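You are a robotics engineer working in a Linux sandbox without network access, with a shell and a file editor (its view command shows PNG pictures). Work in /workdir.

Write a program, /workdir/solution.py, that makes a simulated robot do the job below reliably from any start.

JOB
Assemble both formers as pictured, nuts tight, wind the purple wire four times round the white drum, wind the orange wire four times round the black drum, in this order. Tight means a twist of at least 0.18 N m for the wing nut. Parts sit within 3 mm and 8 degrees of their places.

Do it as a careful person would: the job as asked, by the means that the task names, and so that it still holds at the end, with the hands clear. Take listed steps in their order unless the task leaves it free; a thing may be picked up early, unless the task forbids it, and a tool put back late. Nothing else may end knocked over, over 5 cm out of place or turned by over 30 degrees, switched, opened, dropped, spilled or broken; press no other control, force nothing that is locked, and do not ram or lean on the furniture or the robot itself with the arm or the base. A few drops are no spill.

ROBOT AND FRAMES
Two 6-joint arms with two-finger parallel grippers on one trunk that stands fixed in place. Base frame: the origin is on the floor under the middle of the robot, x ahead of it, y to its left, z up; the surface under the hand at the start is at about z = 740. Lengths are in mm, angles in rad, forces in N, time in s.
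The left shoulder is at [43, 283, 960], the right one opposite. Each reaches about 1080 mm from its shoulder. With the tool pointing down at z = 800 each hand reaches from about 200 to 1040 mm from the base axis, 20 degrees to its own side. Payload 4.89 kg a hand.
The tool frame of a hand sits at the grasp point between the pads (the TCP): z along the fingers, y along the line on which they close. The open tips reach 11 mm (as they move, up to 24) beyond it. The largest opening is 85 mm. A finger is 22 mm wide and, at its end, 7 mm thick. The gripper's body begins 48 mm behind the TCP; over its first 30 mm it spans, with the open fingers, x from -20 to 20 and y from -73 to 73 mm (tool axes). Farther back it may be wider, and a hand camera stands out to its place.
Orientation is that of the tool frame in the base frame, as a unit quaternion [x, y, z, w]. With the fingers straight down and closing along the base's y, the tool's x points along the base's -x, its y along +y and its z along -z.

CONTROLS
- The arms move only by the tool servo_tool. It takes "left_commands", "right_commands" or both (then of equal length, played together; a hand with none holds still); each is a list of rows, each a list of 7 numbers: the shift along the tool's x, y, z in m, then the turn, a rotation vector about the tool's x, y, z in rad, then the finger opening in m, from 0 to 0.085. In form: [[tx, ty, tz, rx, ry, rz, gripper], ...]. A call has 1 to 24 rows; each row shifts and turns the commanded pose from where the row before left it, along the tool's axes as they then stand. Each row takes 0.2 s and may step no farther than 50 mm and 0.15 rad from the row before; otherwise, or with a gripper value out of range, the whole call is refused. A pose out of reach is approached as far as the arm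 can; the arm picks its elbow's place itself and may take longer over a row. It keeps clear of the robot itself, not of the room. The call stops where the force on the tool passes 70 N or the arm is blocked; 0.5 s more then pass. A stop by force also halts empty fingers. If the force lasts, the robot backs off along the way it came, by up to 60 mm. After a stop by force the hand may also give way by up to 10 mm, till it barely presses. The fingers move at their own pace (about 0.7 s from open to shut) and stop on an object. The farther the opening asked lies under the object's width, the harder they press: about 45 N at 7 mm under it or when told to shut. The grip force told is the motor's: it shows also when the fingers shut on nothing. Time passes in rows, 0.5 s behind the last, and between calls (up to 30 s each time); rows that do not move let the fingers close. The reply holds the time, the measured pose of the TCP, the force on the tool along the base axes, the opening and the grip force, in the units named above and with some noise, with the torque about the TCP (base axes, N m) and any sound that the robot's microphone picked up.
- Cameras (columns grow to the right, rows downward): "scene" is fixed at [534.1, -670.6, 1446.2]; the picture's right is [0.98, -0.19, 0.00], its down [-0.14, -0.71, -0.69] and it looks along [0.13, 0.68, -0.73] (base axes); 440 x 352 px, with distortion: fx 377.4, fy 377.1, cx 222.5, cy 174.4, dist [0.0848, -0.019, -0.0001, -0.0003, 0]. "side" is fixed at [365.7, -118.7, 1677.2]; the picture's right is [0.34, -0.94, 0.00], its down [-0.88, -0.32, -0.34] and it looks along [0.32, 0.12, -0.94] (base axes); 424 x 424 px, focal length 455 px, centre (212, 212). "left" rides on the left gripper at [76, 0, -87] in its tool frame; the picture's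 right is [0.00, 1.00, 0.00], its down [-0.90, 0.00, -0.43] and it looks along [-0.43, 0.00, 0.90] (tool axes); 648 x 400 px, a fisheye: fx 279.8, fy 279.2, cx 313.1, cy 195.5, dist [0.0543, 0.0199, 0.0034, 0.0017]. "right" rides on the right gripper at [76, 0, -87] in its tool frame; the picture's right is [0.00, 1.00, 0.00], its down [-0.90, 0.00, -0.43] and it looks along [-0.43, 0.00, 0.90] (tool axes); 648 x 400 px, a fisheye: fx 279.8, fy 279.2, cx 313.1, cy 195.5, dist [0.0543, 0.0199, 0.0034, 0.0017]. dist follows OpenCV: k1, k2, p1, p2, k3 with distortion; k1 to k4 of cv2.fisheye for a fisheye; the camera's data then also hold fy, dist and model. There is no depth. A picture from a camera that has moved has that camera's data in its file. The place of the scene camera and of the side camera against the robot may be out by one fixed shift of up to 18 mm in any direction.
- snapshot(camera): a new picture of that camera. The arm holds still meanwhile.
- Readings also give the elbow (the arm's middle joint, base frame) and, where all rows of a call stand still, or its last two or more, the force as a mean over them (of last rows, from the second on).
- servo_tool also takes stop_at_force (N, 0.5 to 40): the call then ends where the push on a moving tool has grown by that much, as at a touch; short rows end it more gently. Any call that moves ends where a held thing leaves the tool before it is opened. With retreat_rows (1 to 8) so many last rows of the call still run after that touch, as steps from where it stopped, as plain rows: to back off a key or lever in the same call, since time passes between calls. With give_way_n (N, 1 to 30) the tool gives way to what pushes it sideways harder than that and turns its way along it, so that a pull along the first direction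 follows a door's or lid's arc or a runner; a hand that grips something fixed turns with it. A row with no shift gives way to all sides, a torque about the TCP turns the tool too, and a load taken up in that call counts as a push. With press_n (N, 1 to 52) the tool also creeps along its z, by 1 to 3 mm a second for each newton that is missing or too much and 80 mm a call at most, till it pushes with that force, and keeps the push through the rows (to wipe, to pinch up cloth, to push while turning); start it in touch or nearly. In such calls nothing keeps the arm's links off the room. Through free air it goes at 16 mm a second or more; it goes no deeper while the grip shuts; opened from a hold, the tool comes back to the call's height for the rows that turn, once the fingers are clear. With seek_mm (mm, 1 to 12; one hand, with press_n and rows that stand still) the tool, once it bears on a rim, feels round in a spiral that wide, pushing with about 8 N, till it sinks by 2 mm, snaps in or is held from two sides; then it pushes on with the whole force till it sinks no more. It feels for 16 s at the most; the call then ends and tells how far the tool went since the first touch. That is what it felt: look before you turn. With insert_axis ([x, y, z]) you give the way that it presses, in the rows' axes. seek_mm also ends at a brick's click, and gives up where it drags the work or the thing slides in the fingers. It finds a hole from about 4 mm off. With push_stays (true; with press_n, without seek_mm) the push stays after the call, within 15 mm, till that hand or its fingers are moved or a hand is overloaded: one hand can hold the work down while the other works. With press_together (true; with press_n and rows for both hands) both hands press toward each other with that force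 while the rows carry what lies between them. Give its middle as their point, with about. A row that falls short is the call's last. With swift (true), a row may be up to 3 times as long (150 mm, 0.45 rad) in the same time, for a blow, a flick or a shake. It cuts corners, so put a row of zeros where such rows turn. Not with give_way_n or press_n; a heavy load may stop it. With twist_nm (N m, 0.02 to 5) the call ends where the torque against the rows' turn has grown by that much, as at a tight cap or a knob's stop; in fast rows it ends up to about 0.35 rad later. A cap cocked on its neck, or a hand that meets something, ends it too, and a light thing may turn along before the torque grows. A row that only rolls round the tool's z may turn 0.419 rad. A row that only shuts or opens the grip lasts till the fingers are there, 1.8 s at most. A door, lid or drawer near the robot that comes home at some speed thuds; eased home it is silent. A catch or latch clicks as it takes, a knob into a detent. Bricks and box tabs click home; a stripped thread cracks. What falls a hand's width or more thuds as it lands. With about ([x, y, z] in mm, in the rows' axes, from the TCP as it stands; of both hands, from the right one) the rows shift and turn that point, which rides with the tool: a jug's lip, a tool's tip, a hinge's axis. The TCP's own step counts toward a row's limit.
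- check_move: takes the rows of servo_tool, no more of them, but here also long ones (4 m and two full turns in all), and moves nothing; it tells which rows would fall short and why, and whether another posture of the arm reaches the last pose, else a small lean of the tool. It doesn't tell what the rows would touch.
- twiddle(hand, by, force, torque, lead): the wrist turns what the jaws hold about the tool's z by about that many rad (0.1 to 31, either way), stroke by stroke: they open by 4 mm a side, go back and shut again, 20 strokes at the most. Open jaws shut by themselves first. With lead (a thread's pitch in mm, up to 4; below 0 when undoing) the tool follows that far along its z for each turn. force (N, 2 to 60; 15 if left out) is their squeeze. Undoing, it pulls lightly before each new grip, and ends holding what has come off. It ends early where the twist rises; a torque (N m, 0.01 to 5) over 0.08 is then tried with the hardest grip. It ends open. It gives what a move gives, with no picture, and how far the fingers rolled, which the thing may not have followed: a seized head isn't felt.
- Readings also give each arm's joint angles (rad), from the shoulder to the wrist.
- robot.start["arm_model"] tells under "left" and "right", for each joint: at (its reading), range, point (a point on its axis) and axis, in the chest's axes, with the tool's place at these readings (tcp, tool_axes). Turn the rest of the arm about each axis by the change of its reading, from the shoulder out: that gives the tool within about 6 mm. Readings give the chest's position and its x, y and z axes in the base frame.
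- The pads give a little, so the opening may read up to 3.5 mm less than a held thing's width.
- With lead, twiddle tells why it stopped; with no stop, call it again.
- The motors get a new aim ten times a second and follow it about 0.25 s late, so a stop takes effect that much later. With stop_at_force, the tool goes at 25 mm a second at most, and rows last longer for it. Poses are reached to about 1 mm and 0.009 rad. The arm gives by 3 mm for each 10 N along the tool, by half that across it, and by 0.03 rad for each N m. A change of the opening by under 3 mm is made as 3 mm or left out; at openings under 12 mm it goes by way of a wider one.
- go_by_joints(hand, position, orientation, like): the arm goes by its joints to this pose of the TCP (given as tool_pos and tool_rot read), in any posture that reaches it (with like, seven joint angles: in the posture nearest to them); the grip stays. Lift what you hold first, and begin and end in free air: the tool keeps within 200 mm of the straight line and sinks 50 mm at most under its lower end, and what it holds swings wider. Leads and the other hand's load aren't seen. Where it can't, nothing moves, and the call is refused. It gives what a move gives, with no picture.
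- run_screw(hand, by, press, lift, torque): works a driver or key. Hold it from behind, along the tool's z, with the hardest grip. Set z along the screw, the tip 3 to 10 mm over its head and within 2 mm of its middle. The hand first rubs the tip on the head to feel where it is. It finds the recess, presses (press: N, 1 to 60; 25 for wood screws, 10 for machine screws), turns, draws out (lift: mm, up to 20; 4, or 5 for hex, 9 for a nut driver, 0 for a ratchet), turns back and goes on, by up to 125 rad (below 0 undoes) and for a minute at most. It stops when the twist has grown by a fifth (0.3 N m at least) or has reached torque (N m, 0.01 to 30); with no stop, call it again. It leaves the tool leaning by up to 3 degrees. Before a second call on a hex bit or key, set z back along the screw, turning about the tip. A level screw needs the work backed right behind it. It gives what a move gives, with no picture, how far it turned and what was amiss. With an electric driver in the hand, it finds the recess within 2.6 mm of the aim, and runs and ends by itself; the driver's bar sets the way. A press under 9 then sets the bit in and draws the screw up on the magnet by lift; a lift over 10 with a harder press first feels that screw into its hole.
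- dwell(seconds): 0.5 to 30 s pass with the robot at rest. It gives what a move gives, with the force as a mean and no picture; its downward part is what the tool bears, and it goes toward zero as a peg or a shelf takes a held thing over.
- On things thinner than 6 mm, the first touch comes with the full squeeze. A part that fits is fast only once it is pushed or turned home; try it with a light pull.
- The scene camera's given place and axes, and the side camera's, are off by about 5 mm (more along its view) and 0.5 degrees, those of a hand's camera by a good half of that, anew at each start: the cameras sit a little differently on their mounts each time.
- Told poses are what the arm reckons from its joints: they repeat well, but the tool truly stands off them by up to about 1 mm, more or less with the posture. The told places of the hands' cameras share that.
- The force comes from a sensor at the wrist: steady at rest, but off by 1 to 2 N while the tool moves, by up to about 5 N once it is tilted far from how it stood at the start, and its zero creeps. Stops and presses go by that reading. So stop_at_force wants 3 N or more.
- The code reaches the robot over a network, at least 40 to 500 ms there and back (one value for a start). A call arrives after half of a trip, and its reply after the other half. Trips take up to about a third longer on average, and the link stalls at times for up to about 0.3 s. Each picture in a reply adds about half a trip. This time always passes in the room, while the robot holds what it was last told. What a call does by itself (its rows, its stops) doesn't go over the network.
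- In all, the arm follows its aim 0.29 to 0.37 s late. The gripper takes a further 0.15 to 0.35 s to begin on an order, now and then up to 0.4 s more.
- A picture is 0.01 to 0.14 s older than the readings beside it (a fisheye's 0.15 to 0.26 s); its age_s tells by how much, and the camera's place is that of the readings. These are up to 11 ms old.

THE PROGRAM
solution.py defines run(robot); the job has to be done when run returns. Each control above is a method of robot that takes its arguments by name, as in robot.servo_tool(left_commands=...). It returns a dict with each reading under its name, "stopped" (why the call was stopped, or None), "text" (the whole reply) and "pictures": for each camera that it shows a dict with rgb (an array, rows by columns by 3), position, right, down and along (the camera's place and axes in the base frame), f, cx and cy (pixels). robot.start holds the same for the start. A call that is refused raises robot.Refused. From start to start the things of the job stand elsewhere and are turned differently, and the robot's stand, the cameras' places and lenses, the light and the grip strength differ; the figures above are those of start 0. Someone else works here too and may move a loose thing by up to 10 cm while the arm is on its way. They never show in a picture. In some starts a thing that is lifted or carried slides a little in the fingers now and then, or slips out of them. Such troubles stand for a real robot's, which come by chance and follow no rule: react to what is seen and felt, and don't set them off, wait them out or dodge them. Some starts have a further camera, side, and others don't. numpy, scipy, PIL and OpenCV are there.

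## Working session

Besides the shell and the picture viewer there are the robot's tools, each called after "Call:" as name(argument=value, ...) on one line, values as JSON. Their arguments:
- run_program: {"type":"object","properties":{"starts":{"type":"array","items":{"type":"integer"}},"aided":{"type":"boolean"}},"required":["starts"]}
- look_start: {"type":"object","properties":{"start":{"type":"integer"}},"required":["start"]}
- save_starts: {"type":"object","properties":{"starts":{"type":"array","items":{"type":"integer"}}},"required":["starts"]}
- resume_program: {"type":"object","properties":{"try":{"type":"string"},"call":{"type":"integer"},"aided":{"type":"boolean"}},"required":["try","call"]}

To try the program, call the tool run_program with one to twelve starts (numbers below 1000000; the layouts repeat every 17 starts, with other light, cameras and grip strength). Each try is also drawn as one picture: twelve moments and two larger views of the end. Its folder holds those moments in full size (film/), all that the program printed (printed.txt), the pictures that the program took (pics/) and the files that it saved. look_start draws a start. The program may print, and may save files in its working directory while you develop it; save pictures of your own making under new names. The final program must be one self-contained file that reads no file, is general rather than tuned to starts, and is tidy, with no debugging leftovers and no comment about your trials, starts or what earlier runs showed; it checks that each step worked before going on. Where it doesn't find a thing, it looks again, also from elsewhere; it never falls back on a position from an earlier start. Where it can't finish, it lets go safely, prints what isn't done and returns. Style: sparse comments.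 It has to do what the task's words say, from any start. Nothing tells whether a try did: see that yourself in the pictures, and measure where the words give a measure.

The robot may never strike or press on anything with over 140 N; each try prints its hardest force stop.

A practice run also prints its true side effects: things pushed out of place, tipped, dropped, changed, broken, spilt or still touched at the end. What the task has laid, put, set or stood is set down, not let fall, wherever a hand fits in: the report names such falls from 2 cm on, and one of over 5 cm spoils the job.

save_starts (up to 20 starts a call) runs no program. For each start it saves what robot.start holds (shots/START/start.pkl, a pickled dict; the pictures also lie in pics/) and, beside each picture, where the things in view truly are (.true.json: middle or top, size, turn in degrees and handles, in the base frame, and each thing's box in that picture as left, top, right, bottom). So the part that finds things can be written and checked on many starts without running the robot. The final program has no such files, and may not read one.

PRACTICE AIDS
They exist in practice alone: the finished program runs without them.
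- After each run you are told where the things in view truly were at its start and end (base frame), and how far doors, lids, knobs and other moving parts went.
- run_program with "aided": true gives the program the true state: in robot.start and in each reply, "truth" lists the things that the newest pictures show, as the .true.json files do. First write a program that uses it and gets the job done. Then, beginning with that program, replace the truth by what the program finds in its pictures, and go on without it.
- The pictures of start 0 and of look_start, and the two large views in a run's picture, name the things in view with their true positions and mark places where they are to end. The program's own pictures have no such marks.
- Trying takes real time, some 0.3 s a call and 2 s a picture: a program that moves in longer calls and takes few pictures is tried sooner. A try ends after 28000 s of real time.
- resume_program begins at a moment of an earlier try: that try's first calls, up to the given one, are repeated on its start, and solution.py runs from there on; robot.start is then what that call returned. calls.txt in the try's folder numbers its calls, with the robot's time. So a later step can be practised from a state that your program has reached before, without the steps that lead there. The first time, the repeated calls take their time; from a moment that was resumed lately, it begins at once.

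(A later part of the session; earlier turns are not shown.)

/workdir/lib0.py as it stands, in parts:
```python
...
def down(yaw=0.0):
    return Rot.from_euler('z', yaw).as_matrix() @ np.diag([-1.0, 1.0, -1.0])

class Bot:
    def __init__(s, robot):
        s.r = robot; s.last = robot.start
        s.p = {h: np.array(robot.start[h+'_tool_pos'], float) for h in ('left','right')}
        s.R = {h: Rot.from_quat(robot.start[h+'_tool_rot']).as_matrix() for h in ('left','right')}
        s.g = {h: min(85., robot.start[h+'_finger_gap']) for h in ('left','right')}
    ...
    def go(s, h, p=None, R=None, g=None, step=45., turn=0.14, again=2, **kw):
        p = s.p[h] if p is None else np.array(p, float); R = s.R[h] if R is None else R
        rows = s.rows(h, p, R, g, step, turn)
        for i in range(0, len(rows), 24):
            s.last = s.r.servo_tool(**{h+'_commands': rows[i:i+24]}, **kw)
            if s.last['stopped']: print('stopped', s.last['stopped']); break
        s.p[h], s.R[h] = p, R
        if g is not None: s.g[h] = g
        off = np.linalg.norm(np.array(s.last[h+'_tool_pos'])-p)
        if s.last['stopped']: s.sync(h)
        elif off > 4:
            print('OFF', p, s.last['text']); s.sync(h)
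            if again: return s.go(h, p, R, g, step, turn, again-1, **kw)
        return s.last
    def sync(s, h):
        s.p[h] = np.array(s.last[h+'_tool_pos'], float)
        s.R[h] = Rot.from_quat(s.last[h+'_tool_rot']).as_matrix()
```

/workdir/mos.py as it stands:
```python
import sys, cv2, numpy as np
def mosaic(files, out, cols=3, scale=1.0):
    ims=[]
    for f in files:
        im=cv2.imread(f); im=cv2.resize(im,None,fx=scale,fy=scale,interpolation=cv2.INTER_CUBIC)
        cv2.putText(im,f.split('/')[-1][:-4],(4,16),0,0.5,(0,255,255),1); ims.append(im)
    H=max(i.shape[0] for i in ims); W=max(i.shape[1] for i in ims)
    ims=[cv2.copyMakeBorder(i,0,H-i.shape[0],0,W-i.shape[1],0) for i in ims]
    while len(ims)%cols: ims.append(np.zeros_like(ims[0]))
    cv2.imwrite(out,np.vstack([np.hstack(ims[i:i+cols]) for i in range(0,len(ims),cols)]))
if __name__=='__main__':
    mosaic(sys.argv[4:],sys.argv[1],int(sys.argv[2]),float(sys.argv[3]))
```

View /workdir/v/a.png

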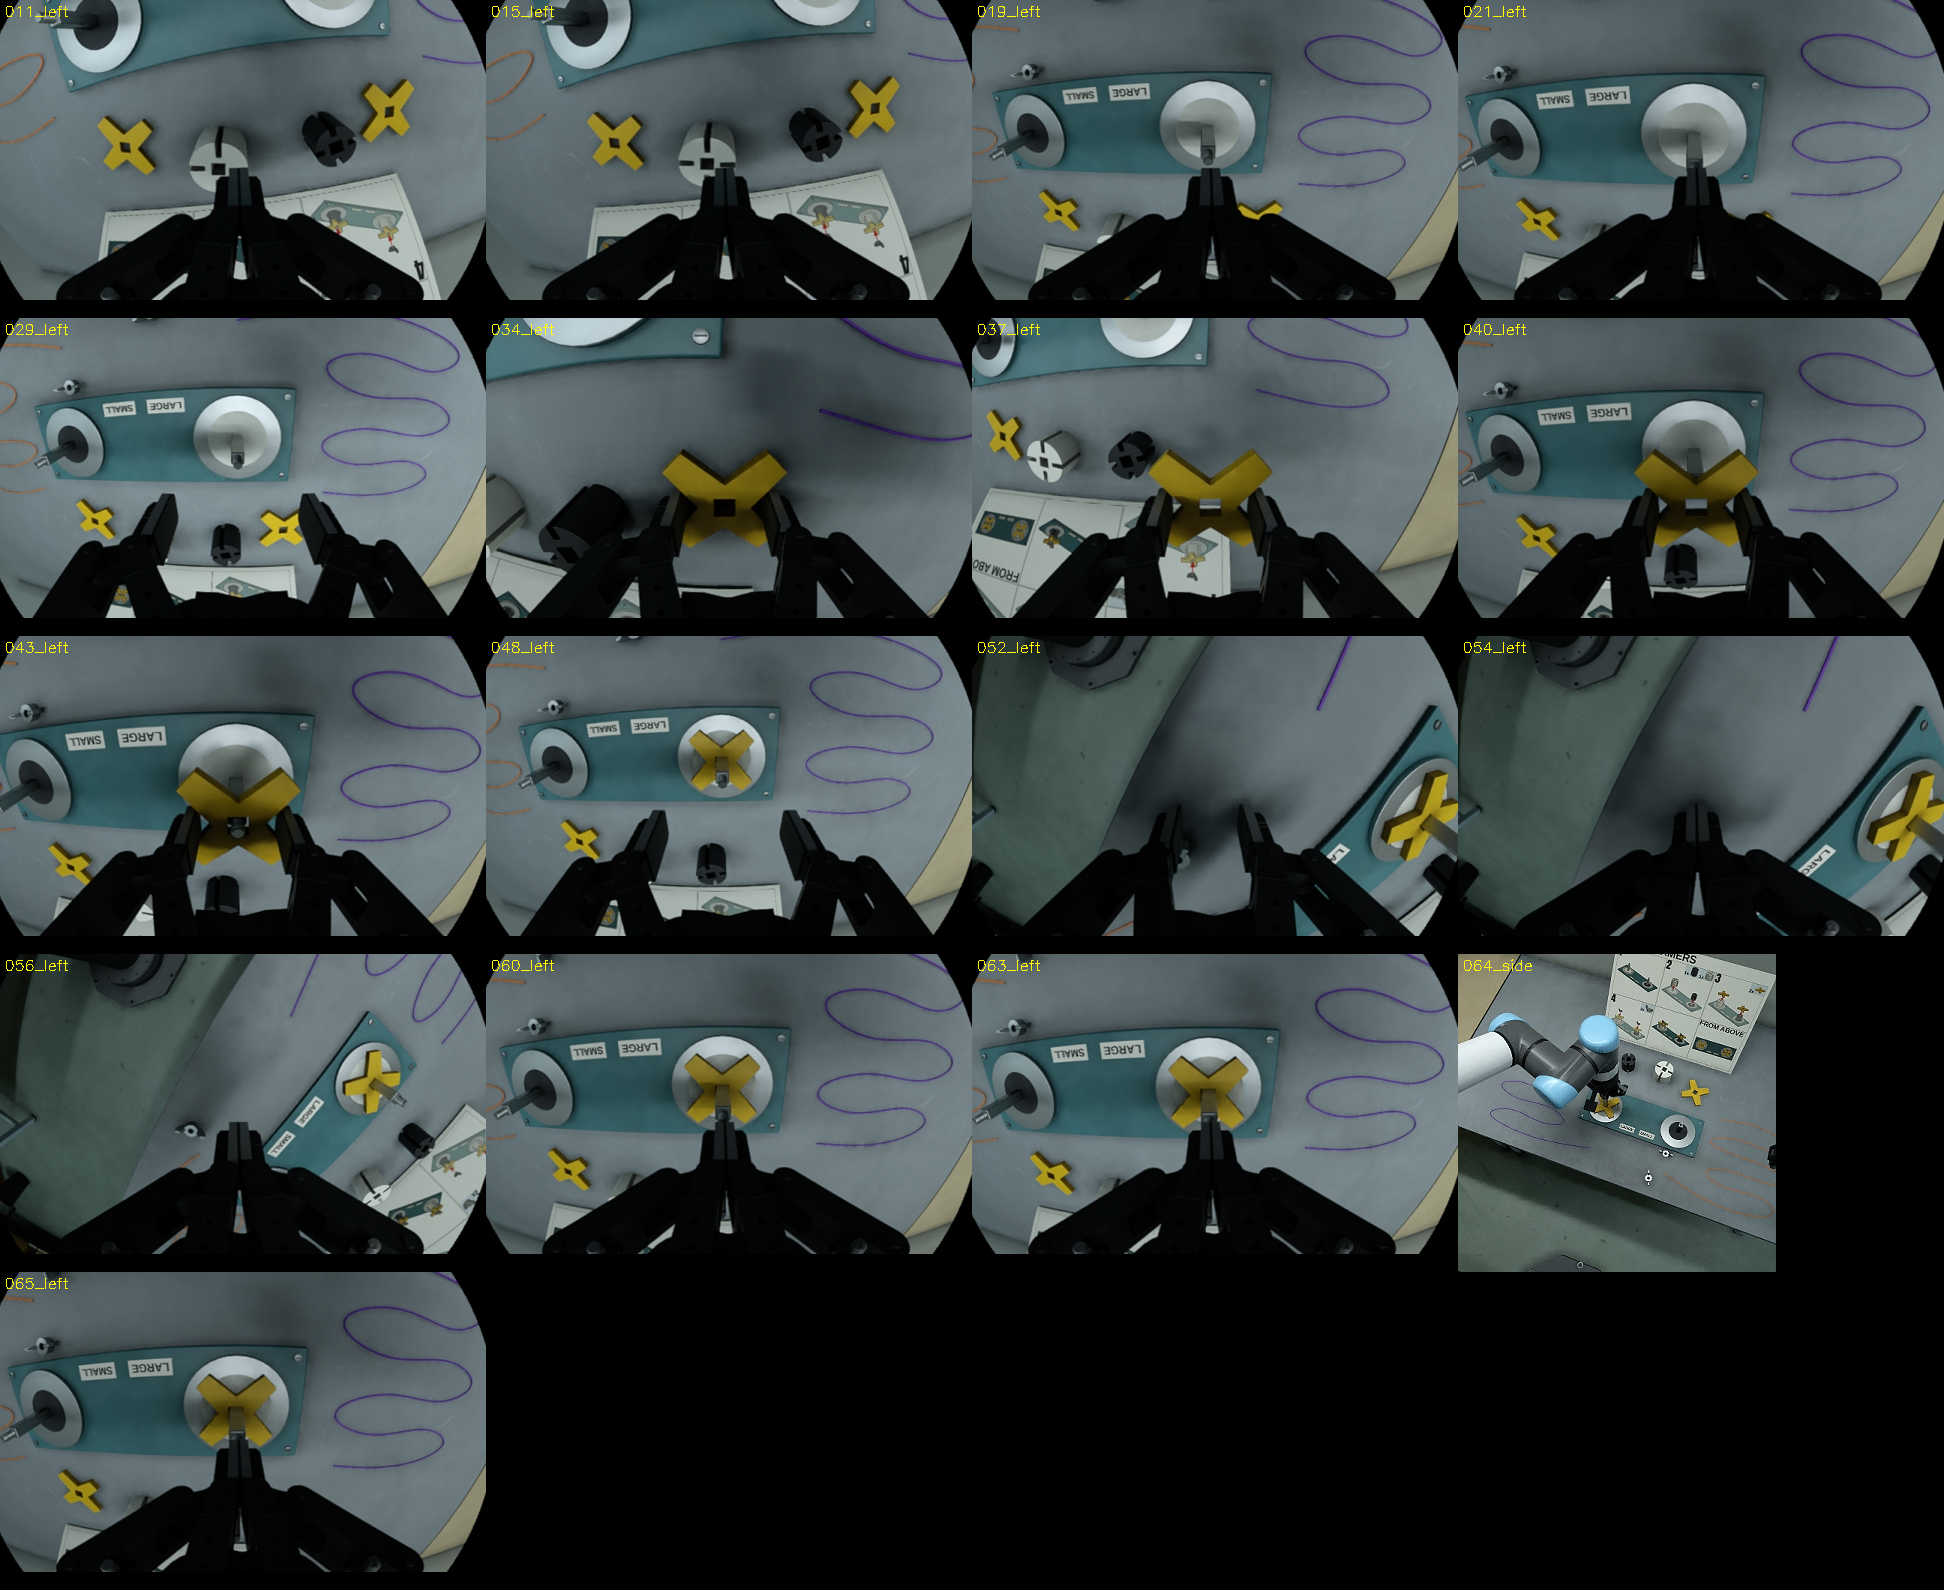

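```bash
cd /workdir; cat >> lib0.py <<'EOF'

import time
class T(Bot):
    def __init__(s, robot):
        Bot.__init__(s, robot); s.t0=time.time()
    def snap(s,*hs):
        for h in hs: r=s.r.snapshot(camera=h)
        return r
    def rep(s, n, h='left'):
        r=s.last; print(n, 't',r['time_s'], 'wall %.0f'%(time.time()-s.t0), r[h+'_tool_pos'], 'yaw %.1f'%np.degrees(np.arctan2(*(Rot.from_quat(r[h+'_tool_rot']).as_matrix()[:2,1]*[-1,1]))), r[h+'_force'], r[h+'_ft_torque'], r[h+'_finger_gap'], r[h+'_finger_force'], (r['stopped'] or '')[:90], [l for l in r['text'].split('\n') if not l.startswith(('left_','right_','chest','time_s','left joints','right joints','stopped'))])
    def hold(s,h,g,n=1,**kw):
        s.last=s.r.servo_tool(**{h+'_commands':[[0,0,0,0,0,0,g/1000]]*n},**kw); s.g[h]=g
        if kw: s.sync(h)
    def find(s,h,name,near):
        c=[t for t in s.snap(h)['truth'] if t['name']==name]
        return min(c,key=lambda t:np.hypot(t['centre'][0]-near[0],t['centre'][1]-near[1]))
d=np.radians
def wrap(a,m): return (a+m/2)%m-m/2
EOF
sed -i "s/print('stopped', s.last\['stopped'\]); break/break/" lib0.py
cat lib0.py > solution.py; cat >> solution.py <<'EOF'

def run(robot):
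    b = T(robot)
    L=np.array([703.6,34.4]); S=np.array([703.6,-185.6])
    def pick(h,name,near,z,g,sym):
        for k in range(4):
            t=b.find(h,name,near) if k else {'centre':near,'yaw':0}
            near=t['centre'][:2]
            b.go(h,[*near,860 if k<2 else z+45],down(d(wrap(t['yaw'],sym))),g=g)
        t=b.find(h,name,near); assert np.hypot(*(np.array(t['centre'][:2])-near))<2
        b.go(h,[*near,z]); b.hold(h,0); b.rep('grip '+name,h); b.snap(h); b.go(h,[*near,875])
    def put(h,P,z0,z1,g):
        b.go(h,[*P,875],down(0)); b.go(h,[*P,z0]); b.snap(h)
        b.go(h,[*P,z1-3],step=5,stop_at_force=5); b.rep('down',h)
        if b.p[h][2]>z1+2:
            b.hold(h,0,3,press_n=10,seek_mm=3); b.rep('seek',h)
        b.snap(h); b.hold(h,g); b.go(h,[*P,880]); b.snap(h)
    b.go('left',[600,300,950])
    h='right'
    pick(h,'white drum',[861,-91],783,75,90); put(h,L,870,797,75)
    pick(h,'black drum',[856,19],785,65,90); put(h,S,872,799,65)
    pick(h,'keeper star',[838,-199],762,70,90); put(h,S,850,821,70)
    b.go(h,[600,-350,950])
    h='left'
    pick(h,'keeper star',[843,103],762,70,90); put(h,L,850,821,70)
    pick(h,'wing nut',[558,-55],766,35,180)
    b.go(h,[*L,875],down(0)); b.go(h,[*L,853]); b.snap(h)
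    b.go(h,[*L,840],step=2,stop_at_force=4); b.rep('down'); print(b.snap(h)['truth'])
EOF
```

```text
(no output)
```

Call:
run_program(starts=[0], aided=true)

```text
start 0: the program ran to its end; ended at 138 s after 103 calls; force stops 0; side effects: former nut is still touched; picture: runs/007_start0/film.png
truly, at the start (base frame, mm): white drum middle [861.0, -91.0, 762.0], turned 79.0 degrees; keeper star middle [843.0, 103.0, 744.0], turned -88.0 degrees; black drum middle [856.0, 19.0, 762.0], turned -75.0 degrees; keeper star middle [838.0, -199.0, 744.0], turned 164.0 degrees; wing nut middle [629.0, -172.0, 750.0], turned 90.0 degrees; wing nut middle [558.0, -55.0, 750.0], turned 122.0 degrees; purple wire middle [659.0, 235.0, 741.0]; orange wire middle [662.0, -383.0, 741.0]
truly, at the end (base frame, mm): white drum middle [703.0, 34.0, 777.0], turned 90.0 degrees; keeper star middle [703.0, 35.0, 804.0], turned -90.0 degrees; black drum middle [703.0, -186.0, 777.0], turned -90.0 degrees; keeper star middle [703.0, -185.0, 804.0], turned 180.0 degrees; wing nut middle [629.0, -172.0, 750.0], turned 90.0 degrees; wing nut middle [703.0, 35.0, 825.0], turned -180.0 degrees; purple wire middle [659.0, 235.0, 741.0]; orange wire middle [662.0, -383.0, 741.0]; former leaflet middle [1032.0, -75.0, 873.0], turned -90.0 degrees
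, 0.213, 0.0, 1.843, 2.058, 1.571, -0.026]
left_elbow: [150.0, 415.0, 1374.9]
right_tool_pos: [704.5, -182.5, 876.6]
right_tool_rot: [0.004, 1.0, 0.004, -0.003]
right_force: [0.0, 0.2, -0.6]
right_ft_torque: [-0.03, 0.02, 0.0]
right_finger_gap: 70.3
right_finger_force: 0.0
right_joint angles: [0.154, 0.585, 0.0, 1.508, 2.087, 1.562, 0.162]
right_elbow: [291.0, -377.1, 1314.0]
right joints allow a turn about the tool's z of: [2.793, -3.142]
chest position: [0.1, 0.0, 960.1]
chest axes: [[1.0, 0.0, 0.0], [0.0, 1.0, 0.0], [0.0, 0.0, 1.0]]
grip keeper star t 108.8 wall 189 [843.1, 102.9, 762.6] yaw 1.9 [-0.5, 0.5, 0.7] [-0.07, -0.07, 0.01] 48.5 44.3  []
down t 116.2 wall 201 [703.5, 35.0, 821.5] yaw -0.0 [-0.4, 0.1, 0.8] [0.0, -0.02, 0.0] 48.5 43.6 stopped in row 7 (left hand): the force on the tool changed by as much as was asked; the c []
grip wing nut t 129.8 wall 222 [558.2, -55.3, 765.9] yaw -57.9 [0.4, 1.1, 0.6] [-0.15, 0.04, 0.0] 18.0 44.5  []
down t 137.8 wall 233 [703.3, 34.8, 841.5] yaw 0.1 [-0.2, 0.7, 1.1] [-0.02, 0.04, 0.01] 18.0 44.7 stopped in row 7 (left hand): the force on the tool changed by as much as was asked; the c []
[{'name': 'white drum', 'centre': [703.0, 34.0, 777.0], 'size': [54.0, 54.0, 45.0], 'yaw': 90.0, 'tilt': 0, 'foot_top_z': [754.0, 799.0]}, {'name': 'keeper star', 'centre': [703.0, 35.0, 804.0], 'size': [69.0, 69.0, 9.0], 'yaw': -90.0, 'tilt': 0, 'foot_top_z': [799.0, 808.0]}, {'name': 'black drum', 'centre': [703.0, -186.0, 777.0], 'size': [42.0, 42.0, 45.0], 'yaw': -90.0, 'tilt': 0, 'foot_top_z': [754.0, 799.0]}, {'name': 'keeper star', 'centre': [703.0, -185.0, 804.0], 'size': [69.0, 69.0, 9.0], 'yaw': 180.0, 'tilt': 0, 'foot_top_z': [799.0, 808.0]}, {'name': 'wing nut', 'centre': [629.0, -172.0, 750.0], 'size': [40.0, 18.0, 20.0], 'yaw':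 90.0, 'tilt': 0, 'foot_top_z': [740.0, 760.0]}, {'name': 'wing nut', 'centre': [703.0, 35.0, 825.0], 'size': [40.0, 18.0, 20.0], 'yaw': -180.0, 'tilt': 0, 'foot_top_z': [815.0, 835.0]}, {'name': 'purple wire', 'centre': [659.0, 235.0, 741.0], 'corners': [[783.0, 155.0, 741.0], [770.0, 340.0, 741.0], [566.0, 346.0, 741.0], [573.0, 35.0, 741.0]], 'top_z': 741.0}, {'name': 'orange wire', 'centre': [662.0, -383.0, 741.0], 'corners': [[784.0, -295.0, 741.0], [577.0, -185.0, 741.0], [564.0, -479.0, 741.0], [761.0, -493.0, 741.0]], 'top_z': 741.0}, {'name': 'former leaflet', 'centre': [1032.0, -75.0, 873.0], 'size': [420.0, 193.0, 265.0], 'yaw': -90.0, 'tilt': 0, 'foot_top_z': [740.0, 1005.0]}]
```

```bash
cd /workdir; cut -c1-250 runs/007_start0/printed.txt | grep -v -E '^(right_|chest|left_|.*joints allow)' | head -60;  F=($(ls runs/007_start0/pics/*.png | grep -v 000_)); echo ${#F[@]}; python3 mos.py v/a.png 4 .75 ${F[4]} ${F[5]} ${F[6]} ${F[7]} ${F[12]} ${F[13]} ${F[14]} ${F[15]} ${F[@]: -12}; tail -3 runs/007_start0/calls.txt
```

```text
grip white drum t 12.3 wall 21 [861.0, -91.1, 782.5] yaw -11.0 [-0.2, 0.2, 0.2] [-0.02, -0.02, 0.0] 53.5 43.7  []
down t 19.2 wall 33 [704.0, 34.7, 848.1] yaw -0.0 [-0.6, -0.4, -1.3] [0.06, 0.01, 0.02] 53.5 43.9 stopped in row 7 (right hand): the force on the tool changed by as much as was asked; the  []
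seek t 28.7 wall 50 [702.9, 34.2, 796.6] yaw 0.8 [1.3, 1.6, 0.4] [-0.05, 0.07, -0.02] 53.5 44.5 stopped in row 3 (right hand): it sank and bears again, or is held from two sides; the com ['the right tool went since the first touch: [-0.9, -0.6, 0.1]'
grip black drum t 41.9 wall 74 [855.9, 18.5, 785.4] yaw 15.1 [0.4, 0.0, 0.1] [-0.02, 0.07, 0.01] 41.5 44.1  []
down t 49.0 wall 89 [703.6, -185.9, 852.1] yaw -0.1 [-1.8, 0.7, 0.1] [-0.04, 0.02, 0.01] 41.5 44.0 stopped in row 7 (right hand): the force on the tool changed by as much as was asked; the  []
seek t 53.9 wall 95 [702.2, -185.7, 799.6] yaw -0.1 [-0.1, 0.3, 1.3] [-0.02, 0.0, 0.03] 41.5 44.1 stopped in row 3 (right hand): it sank and bears again, or is held from two sides; the com ['the right tool went since the first touch: [-0.7, 0.1, -51.
grip keeper star t 66.8 wall 120 [838.0, -198.8, 762.1] yaw -16.0 [-0.2, 0.3, 0.1] [-0.04, -0.01, 0.01] 48.5 44.8  []
down t 73.8 wall 133 [703.3, -185.7, 827.0] yaw 0.1 [0.1, -0.4, -1.0] [0.06, 0.02, 0.0] 48.5 43.6 stopped in row 7 (right hand): the force on the tool changed by as much as was asked; the  []
seek t 91.6 wall 163 [702.4, -184.6, 821.0] yaw -0.5 [-3.3, -8.8, 8.2] [-0.08, 0.03, 0.05] 48.5 43.1  ['the right tool went since the first touch: [-0.9, 1.0, 0.0]']
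OFF [ 703.6 -185.6  880. ] time_s: 95.2
grip keeper star t 108.8 wall 189 [843.1, 102.9, 762.6] yaw 1.9 [-0.5, 0.5, 0.7] [-0.07, -0.07, 0.01] 48.5 44.3  []
down t 116.2 wall 201 [703.5, 35.0, 821.5] yaw -0.0 [-0.4, 0.1, 0.8] [0.0, -0.02, 0.0] 48.5 43.6 stopped in row 7 (left hand): the force on the tool changed by as much as was asked; the c []
grip wing nut t 129.8 wall 222 [558.2, -55.3, 765.9] yaw -57.9 [0.4, 1.1, 0.6] [-0.15, 0.04, 0.0] 18.0 44.5  []
down t 137.8 wall 233 [703.3, 34.8, 841.5] yaw 0.1 [-0.2, 0.7, 1.1] [-0.02, 0.04, 0.01] 18.0 44.7 stopped in row 7 (left hand): the force on the tool changed by as much as was asked; the c []
[{'name': 'white drum', 'centre': [703.0, 34.0, 777.0], 'size': [54.0, 54.0, 45.0], 'yaw': 90.0, 'tilt': 0, 'foot_top_z': [754.0, 799.0]}, {'name': 'keeper star', 'centre': [703.0, 35.0, 804.0], 'size': [69.0, 69.0, 9.0], 'yaw': -90.0, 'tilt': 0, 'fo
39
101 135.4 s snapshot
102 137.8 s servo_tool
103 138.0 s snapshot
```

View /workdir/v/a.png

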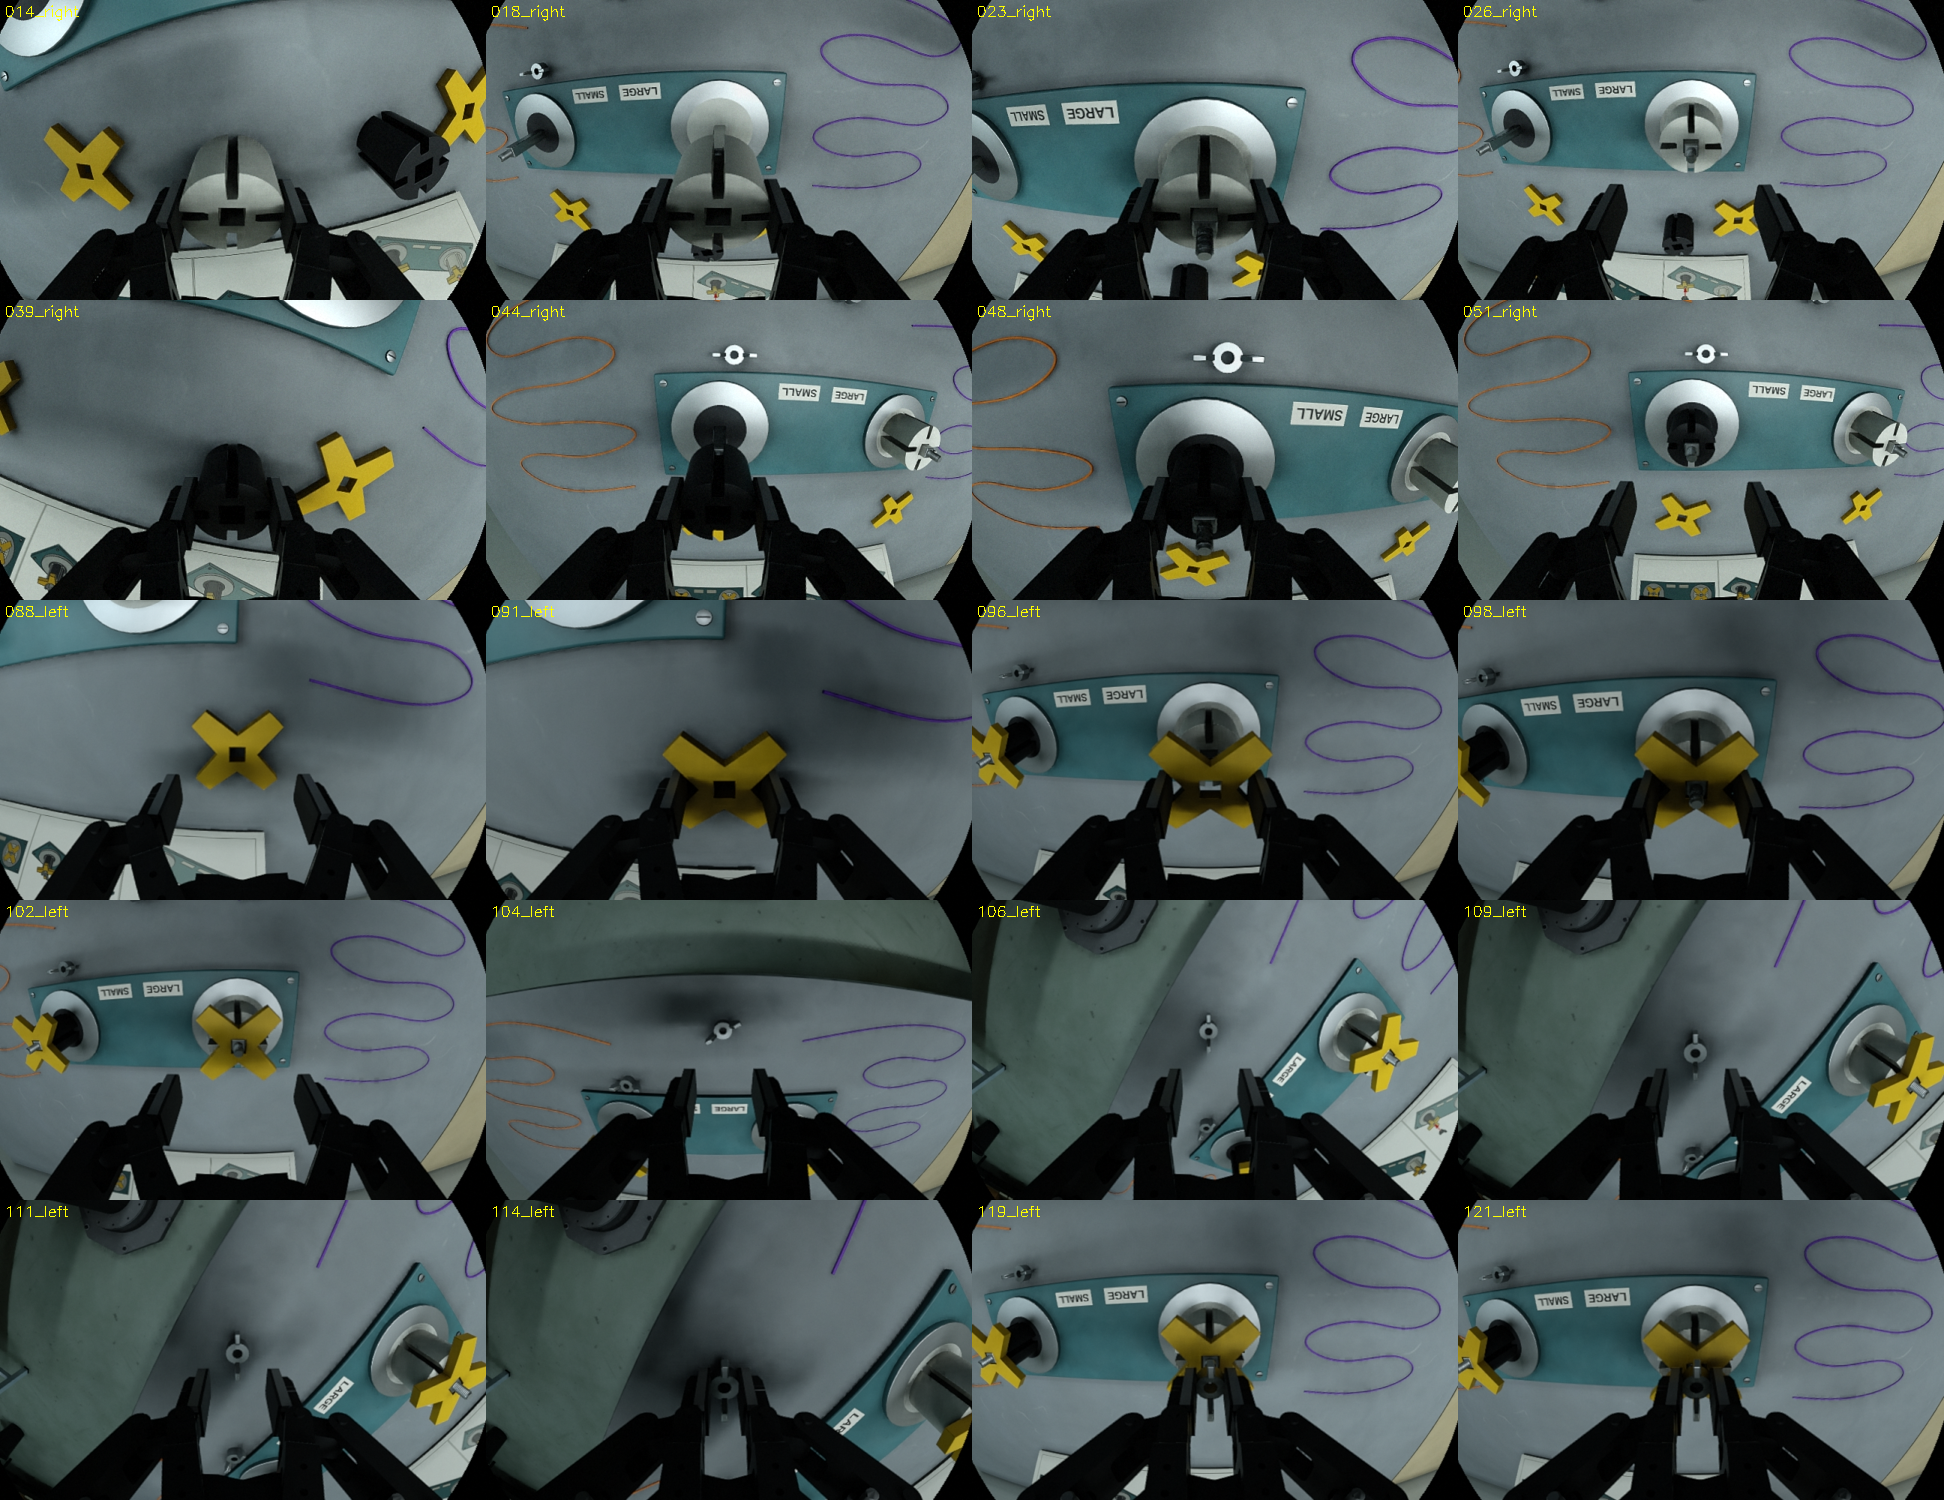

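```bash
cd /workdir; python3 - <<'EOF'
s=open('lib0.py').read()
s=s.replace("s.r = robot; s.last = robot.start\n","s.r = robot; s.last = robot.start\n        if 'left_tool_pos' not in robot.start: robot.start = s.last = robot.dwell(seconds=0.5)\n")
s=s.replace("def __init__(s, robot):\n        s.r = robot; s.last = robot.start\n        if 'left_tool_pos' not in robot.start: robot.start = s.last = robot.dwell(seconds=0.5)\n","def __init__(s, robot):\n        s.r = robot; s.last = robot.start\n        if 'left_tool_pos' not in s.last: s.last = robot.dwell(seconds=0.5)\n")
s=s.replace("robot.start[h+","s.last[h+")
open('lib0.py','w').write(s)
EOF
cat lib0.py > solution.py; cat >> solution.py <<'EOF'

def run(robot):
    b = T(robot); h='left'; b.g[h]=0
    L=np.array([703.3,34.6])
    def roll(a,g,n,**kw):
        b.last=robot.servo_tool(left_commands=[[0,0,0,0,0,a/n,g/1000]]*n,**kw); b.sync(h); b.g[h]=g
    roll(np.pi/2,0,5,press_n=4,twist_nm=0.15); b.rep('fw'); print(b.find(h,'wing nut',L))
    for k in range(16):
        z=b.p[h][2]
        b.hold(h,50); b.go(h,[*L,z],down(-np.pi/2)); roll(-np.pi,50,8); b.hold(h,0); b.rep('regrip')
        roll(np.pi,0,10,press_n=4,twist_nm=0.15); b.rep('fw'); print(b.find(h,'wing nut',L))
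        if b.last['stopped']: break
    b.last=robot.dwell(seconds=0.5); b.rep('dwell')
EOF
```

```text
(no output)
```

Call:
resume_program(try="007_start0", call=102, aided=true)

```text
start 0: the program ran to its end; ended at 206 s after 40 calls; force stops 0; side effects: former star is still touched; former nut is still touched; picture: runs/008_start0/film.png
truly, at the start (base frame, mm): white drum middle [861.0, -91.0, 762.0], turned 79.0 degrees; keeper star middle [843.0, 103.0, 744.0], turned -88.0 degrees; black drum middle [856.0, 19.0, 762.0], turned -75.0 degrees; keeper star middle [838.0, -199.0, 744.0], turned 164.0 degrees; wing nut middle [629.0, -172.0, 750.0], turned 90.0 degrees; wing nut middle [558.0, -55.0, 750.0], turned 122.0 degrees; purple wire middle [659.0, 235.0, 741.0]; orange wire middle [662.0, -383.0, 741.0]
truly, at the end (base frame, mm): white drum middle [703.0, 34.0, 777.0], turned 90.0 degrees; keeper star middle [703.0, 35.0, 803.0], turned -90.0 degrees; black drum middle [703.0, -186.0, 777.0], turned -90.0 degrees; keeper star middle [703.0, -185.0, 804.0], turned 180.0 degrees; wing nut middle [629.0, -172.0, 750.0], turned 90.0 degrees; wing nut middle [703.0, 35.0, 822.0], turned -148.0 degrees; purple wire middle [659.0, 235.0, 741.0]; orange wire middle [662.0, -383.0, 741.0]; former leaflet middle [1032.0, -75.0, 873.0], turned -90.0 degrees
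 45.1  []
{'name': 'wing nut', 'centre': [703.0, 35.0, 824.0], 'size': [40.0, 18.0, 20.0], 'yaw': 90.0, 'tilt': 0, 'foot_top_z': [814.0, 834.0]}
regrip t 169.5 wall 37 [703.0, 32.9, 836.2] yaw 89.7 [-5.6, 0.7, 1.2] [0.02, 0.09, 0.01] 18.0 45.7  []
fw t 172.4 wall 41 [703.1, 36.4, 835.5] yaw -90.0 [-8.6, 10.5, 2.6] [0.19, 0.01, 0.03] 18.0 45.2  []
{'name': 'wing nut', 'centre': [703.0, 35.0, 823.0], 'size': [40.0, 18.0, 20.0], 'yaw': -89.0, 'tilt': 0, 'foot_top_z': [813.0, 833.0]}
OFF [703.3  34.6 835.5] time_s: 176.0
left_tool_pos: [705.2, 31.0, 835.6]
left_tool_rot: [0.708, 0.706, -0.002, 0.005]
left_force: [-0.2, 0.6, 0.3]
left_ft_torque: [-0.08, -0.03, 0.0]
left_finger_gap: 49.7
left_finger_force: 0.0
left_joint angles: [0.361, 0.77, 0.0, 1.302, 2.079, 1.562, -1.211]
left_elbow: [333.9, 309.1, 1265.0]
right_tool_pos: [600.4, -350.1, 951.1]
right_tool_rot: [0.003, 1.0, -0.003, -0.003]
right_force: [0.0, -0.2, -0.1]
right_ft_torque: [0.05, 0.01, -0.01]
right_finger_gap: 70.3
right_finger_force: 0.2
right_joint angles: [-0.117, 0.197, 0.0, 1.861, 2.054, 1.578, -0.11]
right_elbow: [143.0, -423.0, 1376.9]
left joints allow a turn about the tool's z of: [1.745, -4.189]
chest position: [0.1, 0.0, 960.1]
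chest axes: [[1.0, 0.0, 0.0], [0.0, 1.0, 0.0], [0.0, 0.0, 1.0]]
regrip t 181.2 wall 52 [703.1, 34.1, 835.3] yaw 89.8 [-1.7, 0.5, 0.9] [-0.06, 0.15, 0.01] 18.0 44.6  []
fw t 184.1 wall 56 [703.1, 35.2, 834.8] yaw -90.2 [-3.2, 4.7, 4.2] [-0.15, 0.11, 0.05] 18.0 44.5  []
{'name': 'wing nut', 'centre': [703.0, 35.0, 823.0], 'size': [40.0, 18.0, 20.0], 'yaw': 91.0, 'tilt': 0, 'foot_top_z': [813.0, 833.0]}
regrip t 192.0 wall 67 [703.0, 34.0, 833.3] yaw 90.2 [-2.1, 0.9, 0.5] [-0.12, 0.1, 0.0] 18.0 44.6  []
fw t 194.9 wall 71 [703.0, 35.6, 832.6] yaw -89.6 [-2.5, 3.9, 2.2] [-0.01, 0.12, 0.01] 18.0 45.1  []
{'name': 'wing nut', 'centre': [703.0, 35.0, 822.0], 'size': [40.0, 18.0, 20.0], 'yaw': -89.0, 'tilt': 0, 'foot_top_z': [812.0, 832.0]}
regrip t 202.4 wall 83 [703.0, 33.2, 832.4] yaw 89.6 [-3.3, 1.9, 3.1] [-0.11, 0.12, 0.01] 18.0 44.7  []
fw t 204.2 wall 88 [702.0, 33.9, 832.3] yaw 30.0 [-1.2, 1.1, 0.9] [-0.16, -0.02, -0.03] 18.0 44.7 stopped in row 5 (left hand): the torque grew by the amount asked; the commanded pose is n []
{'name': 'wing nut', 'centre': [703.0, 35.0, 822.0], 'size': [40.0, 18.0, 20.0], 'yaw': -148.0, 'tilt': 0, 'foot_top_z': [812.0, 832.0]}
dwell t 205.6 wall 94 [702.0, 33.9, 832.3] yaw 30.5 [-0.2, 0.8, 0.0] [-0.09, -0.01, -0.03] 18.0 45.0  []
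```

```bash
cd /workdir; tail -3 runs/008_start0/calls.txt; cat >> lib0.py <<'EOF'
def look_at(cam, target, xdir):
    # tool pose whose camera is at cam and looks at target
    a=np.array(target,float)-cam; a/=np.linalg.norm(a)
    dn=-np.array(xdir,float); dn-=a*(dn@a); dn/=np.linalg.norm(dn); rt=np.cross(dn,a)
    C=np.array([[0,1,0],[-0.9023,0,-0.4311],[-0.4311,0,0.9023]]).T
    R=np.stack([rt,dn,a],1)@C.T
    return np.array(cam)-R@np.array([76.6,0,-86.6]), R
def path(b,h,ps,Rs=None,g=None,**kw):
    rows=[]
    for i,p in enumerate(ps):
        R=b.R[h] if Rs is None else Rs[i]
        rows+=b.rows(h,np.array(p,float),R,g,49,0.149); b.p[h]=np.array(p,float); b.R[h]=R
    for i in range(0,len(rows),24):
        b.last=b.r.servo_tool(**{h+'_commands':rows[i:i+24]},**kw)
        if b.last['stopped']: b.sync(h); break
EOF
cat lib0.py > solution.py; cat >> solution.py <<'EOF'

def run(robot):
    b = T(robot); h='left'; b.g[h]=0
    L=np.array([703.3,34.6])
    b.hold(h,50); b.go(h,b.p[h]+[0,0,40])
    p,R=look_at([760,-230,900],[700,35,750],[0,0,1]); 
    b.go('right',[600,-350,1000]); b.go('right',*look_at([680,-290,960],[700,35,770],[-1,0,0]))
    b.go(h,[571,50,875],down(-np.pi/2+0.15),g=20)
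    b.go(h,[571,50,765.0]); b.hold(h,0); b.rep('grip'); b.snap(h,'right')
    r=95; z=785+24
    b.go(h,[590,20,z],down(-np.pi/2))
    for k in range(10):
        a=np.pi+0.2+np.pi*(k+np.arange(1,13)/12)
        path(b,h,[[L[0]+r*np.cos(t),L[1]+r*np.sin(t),z] for t in a]); b.rep('half %d'%k); b.snap(h,'right')
        if b.last['stopped']: break
    b.go(h,[*b.p[h][:2],778]); b.hold(h,30); b.go(h,[*b.p[h][:2],900],down(0)); b.go(h,[740,35,900],g=85); b.snap(h,'right')
EOF
```

```text
140 204.2 s servo_tool
141 204.3 s snapshot
142 205.6 s dwell
```

Call:
resume_program(try="008_start0", call=142, aided=true)

```text
start 0: the program ran to its end; ended at 268 s after 46 calls; force stops 0; side effects: none; picture: runs/009_start0/film.png
truly, at the start (base frame, mm): white drum middle [861.0, -91.0, 762.0], turned 79.0 degrees; keeper star middle [843.0, 103.0, 744.0], turned -88.0 degrees; black drum middle [856.0, 19.0, 762.0], turned -75.0 degrees; keeper star middle [838.0, -199.0, 744.0], turned 164.0 degrees; wing nut middle [629.0, -172.0, 750.0], turned 90.0 degrees; wing nut middle [558.0, -55.0, 750.0], turned 122.0 degrees; purple wire middle [659.0, 235.0, 741.0]; orange wire middle [662.0, -383.0, 741.0]
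truly, at the end (base frame, mm): white drum middle [703.0, 35.0, 777.0], turned 95.0 degrees; keeper star middle [703.0, 35.0, 804.0], turned -87.0 degrees; black drum middle [703.0, -186.0, 777.0], turned -90.0 degrees; keeper star middle [703.0, -185.0, 804.0], turned 180.0 degrees; wing nut middle [629.0, -172.0, 750.0], turned 90.0 degrees; wing nut middle [703.0, 35.0, 822.0], turned -148.0 degrees; purple wire middle [709.0, 168.0, 746.0]; orange wire middle [662.0, -383.0, 741.0]; former leaflet middle [1032.0, -75.0, 873.0], turned -90.0 degrees
grip t 219.0 wall 17 [571.2, 49.8, 765.2] yaw -81.4 [0.8, 0.4, 0.7] [-0.08, 0.1, 0.03] 0.0 43.7  []
half 0 t 224.0 wall 37 [797.4, 53.1, 808.5] yaw -90.0 [-0.1, 0.6, 0.3] [-0.1, -0.05, 0.01] 0.0 43.1  []
half 1 t 227.8 wall 55 [610.0, 15.7, 808.7] yaw -90.0 [0.4, 0.4, 0.3] [-0.05, 0.06, -0.01] 0.0 42.5  []
half 2 t 231.6 wall 72 [795.8, 53.0, 808.2] yaw -90.0 [-3.1, -1.4, 0.1] [-0.16, -0.01, 0.06] 0.0 39.8  []
half 3 t 235.4 wall 90 [610.6, 15.8, 808.9] yaw -90.0 [0.4, -0.1, 0.2] [-0.01, 0.04, 0.01] 0.0 36.6  []
half 4 t 239.2 wall 98 [796.4, 53.1, 808.9] yaw -90.0 [0.1, 1.0, -0.2] [-0.14, 0.0, 0.02] 0.0 36.0  []
half 5 t 243.1 wall 105 [610.1, 15.8, 809.2] yaw -90.0 [0.2, 0.3, 0.1] [-0.04, 0.06, 0.01] 0.0 36.2  []
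half 6 t 246.8 wall 112 [796.5, 53.1, 809.1] yaw -90.0 [-0.4, 0.6, 0.5] [-0.09, -0.08, -0.01] 0.0 36.3  []
half 7 t 250.6 wall 121 [610.7, 15.7, 808.8] yaw -90.0 [0.1, 0.7, 0.4] [-0.1, 0.01, 0.01] 0.0 35.9  []
half 8 t 254.4 wall 129 [796.6, 53.1, 809.1] yaw -90.0 [-0.1, 0.8, -0.1] [-0.1, -0.03, 0.02] 0.0 35.6  []
half 9 t 258.2 wall 136 [610.6, 15.8, 809.2] yaw -90.0 [0.7, 0.7, -0.3] [-0.1, 0.09, 0.01] 0.0 36.0  []
```

```bash
cd /workdir; F=($(ls runs/009_start0/pics/*.png | grep -v 000_)); echo ${#F[@]}; python3 mos.py v/a.png 3 1 ${F[@]:0:10} ${F[@]: -2}
```

```text
24
```

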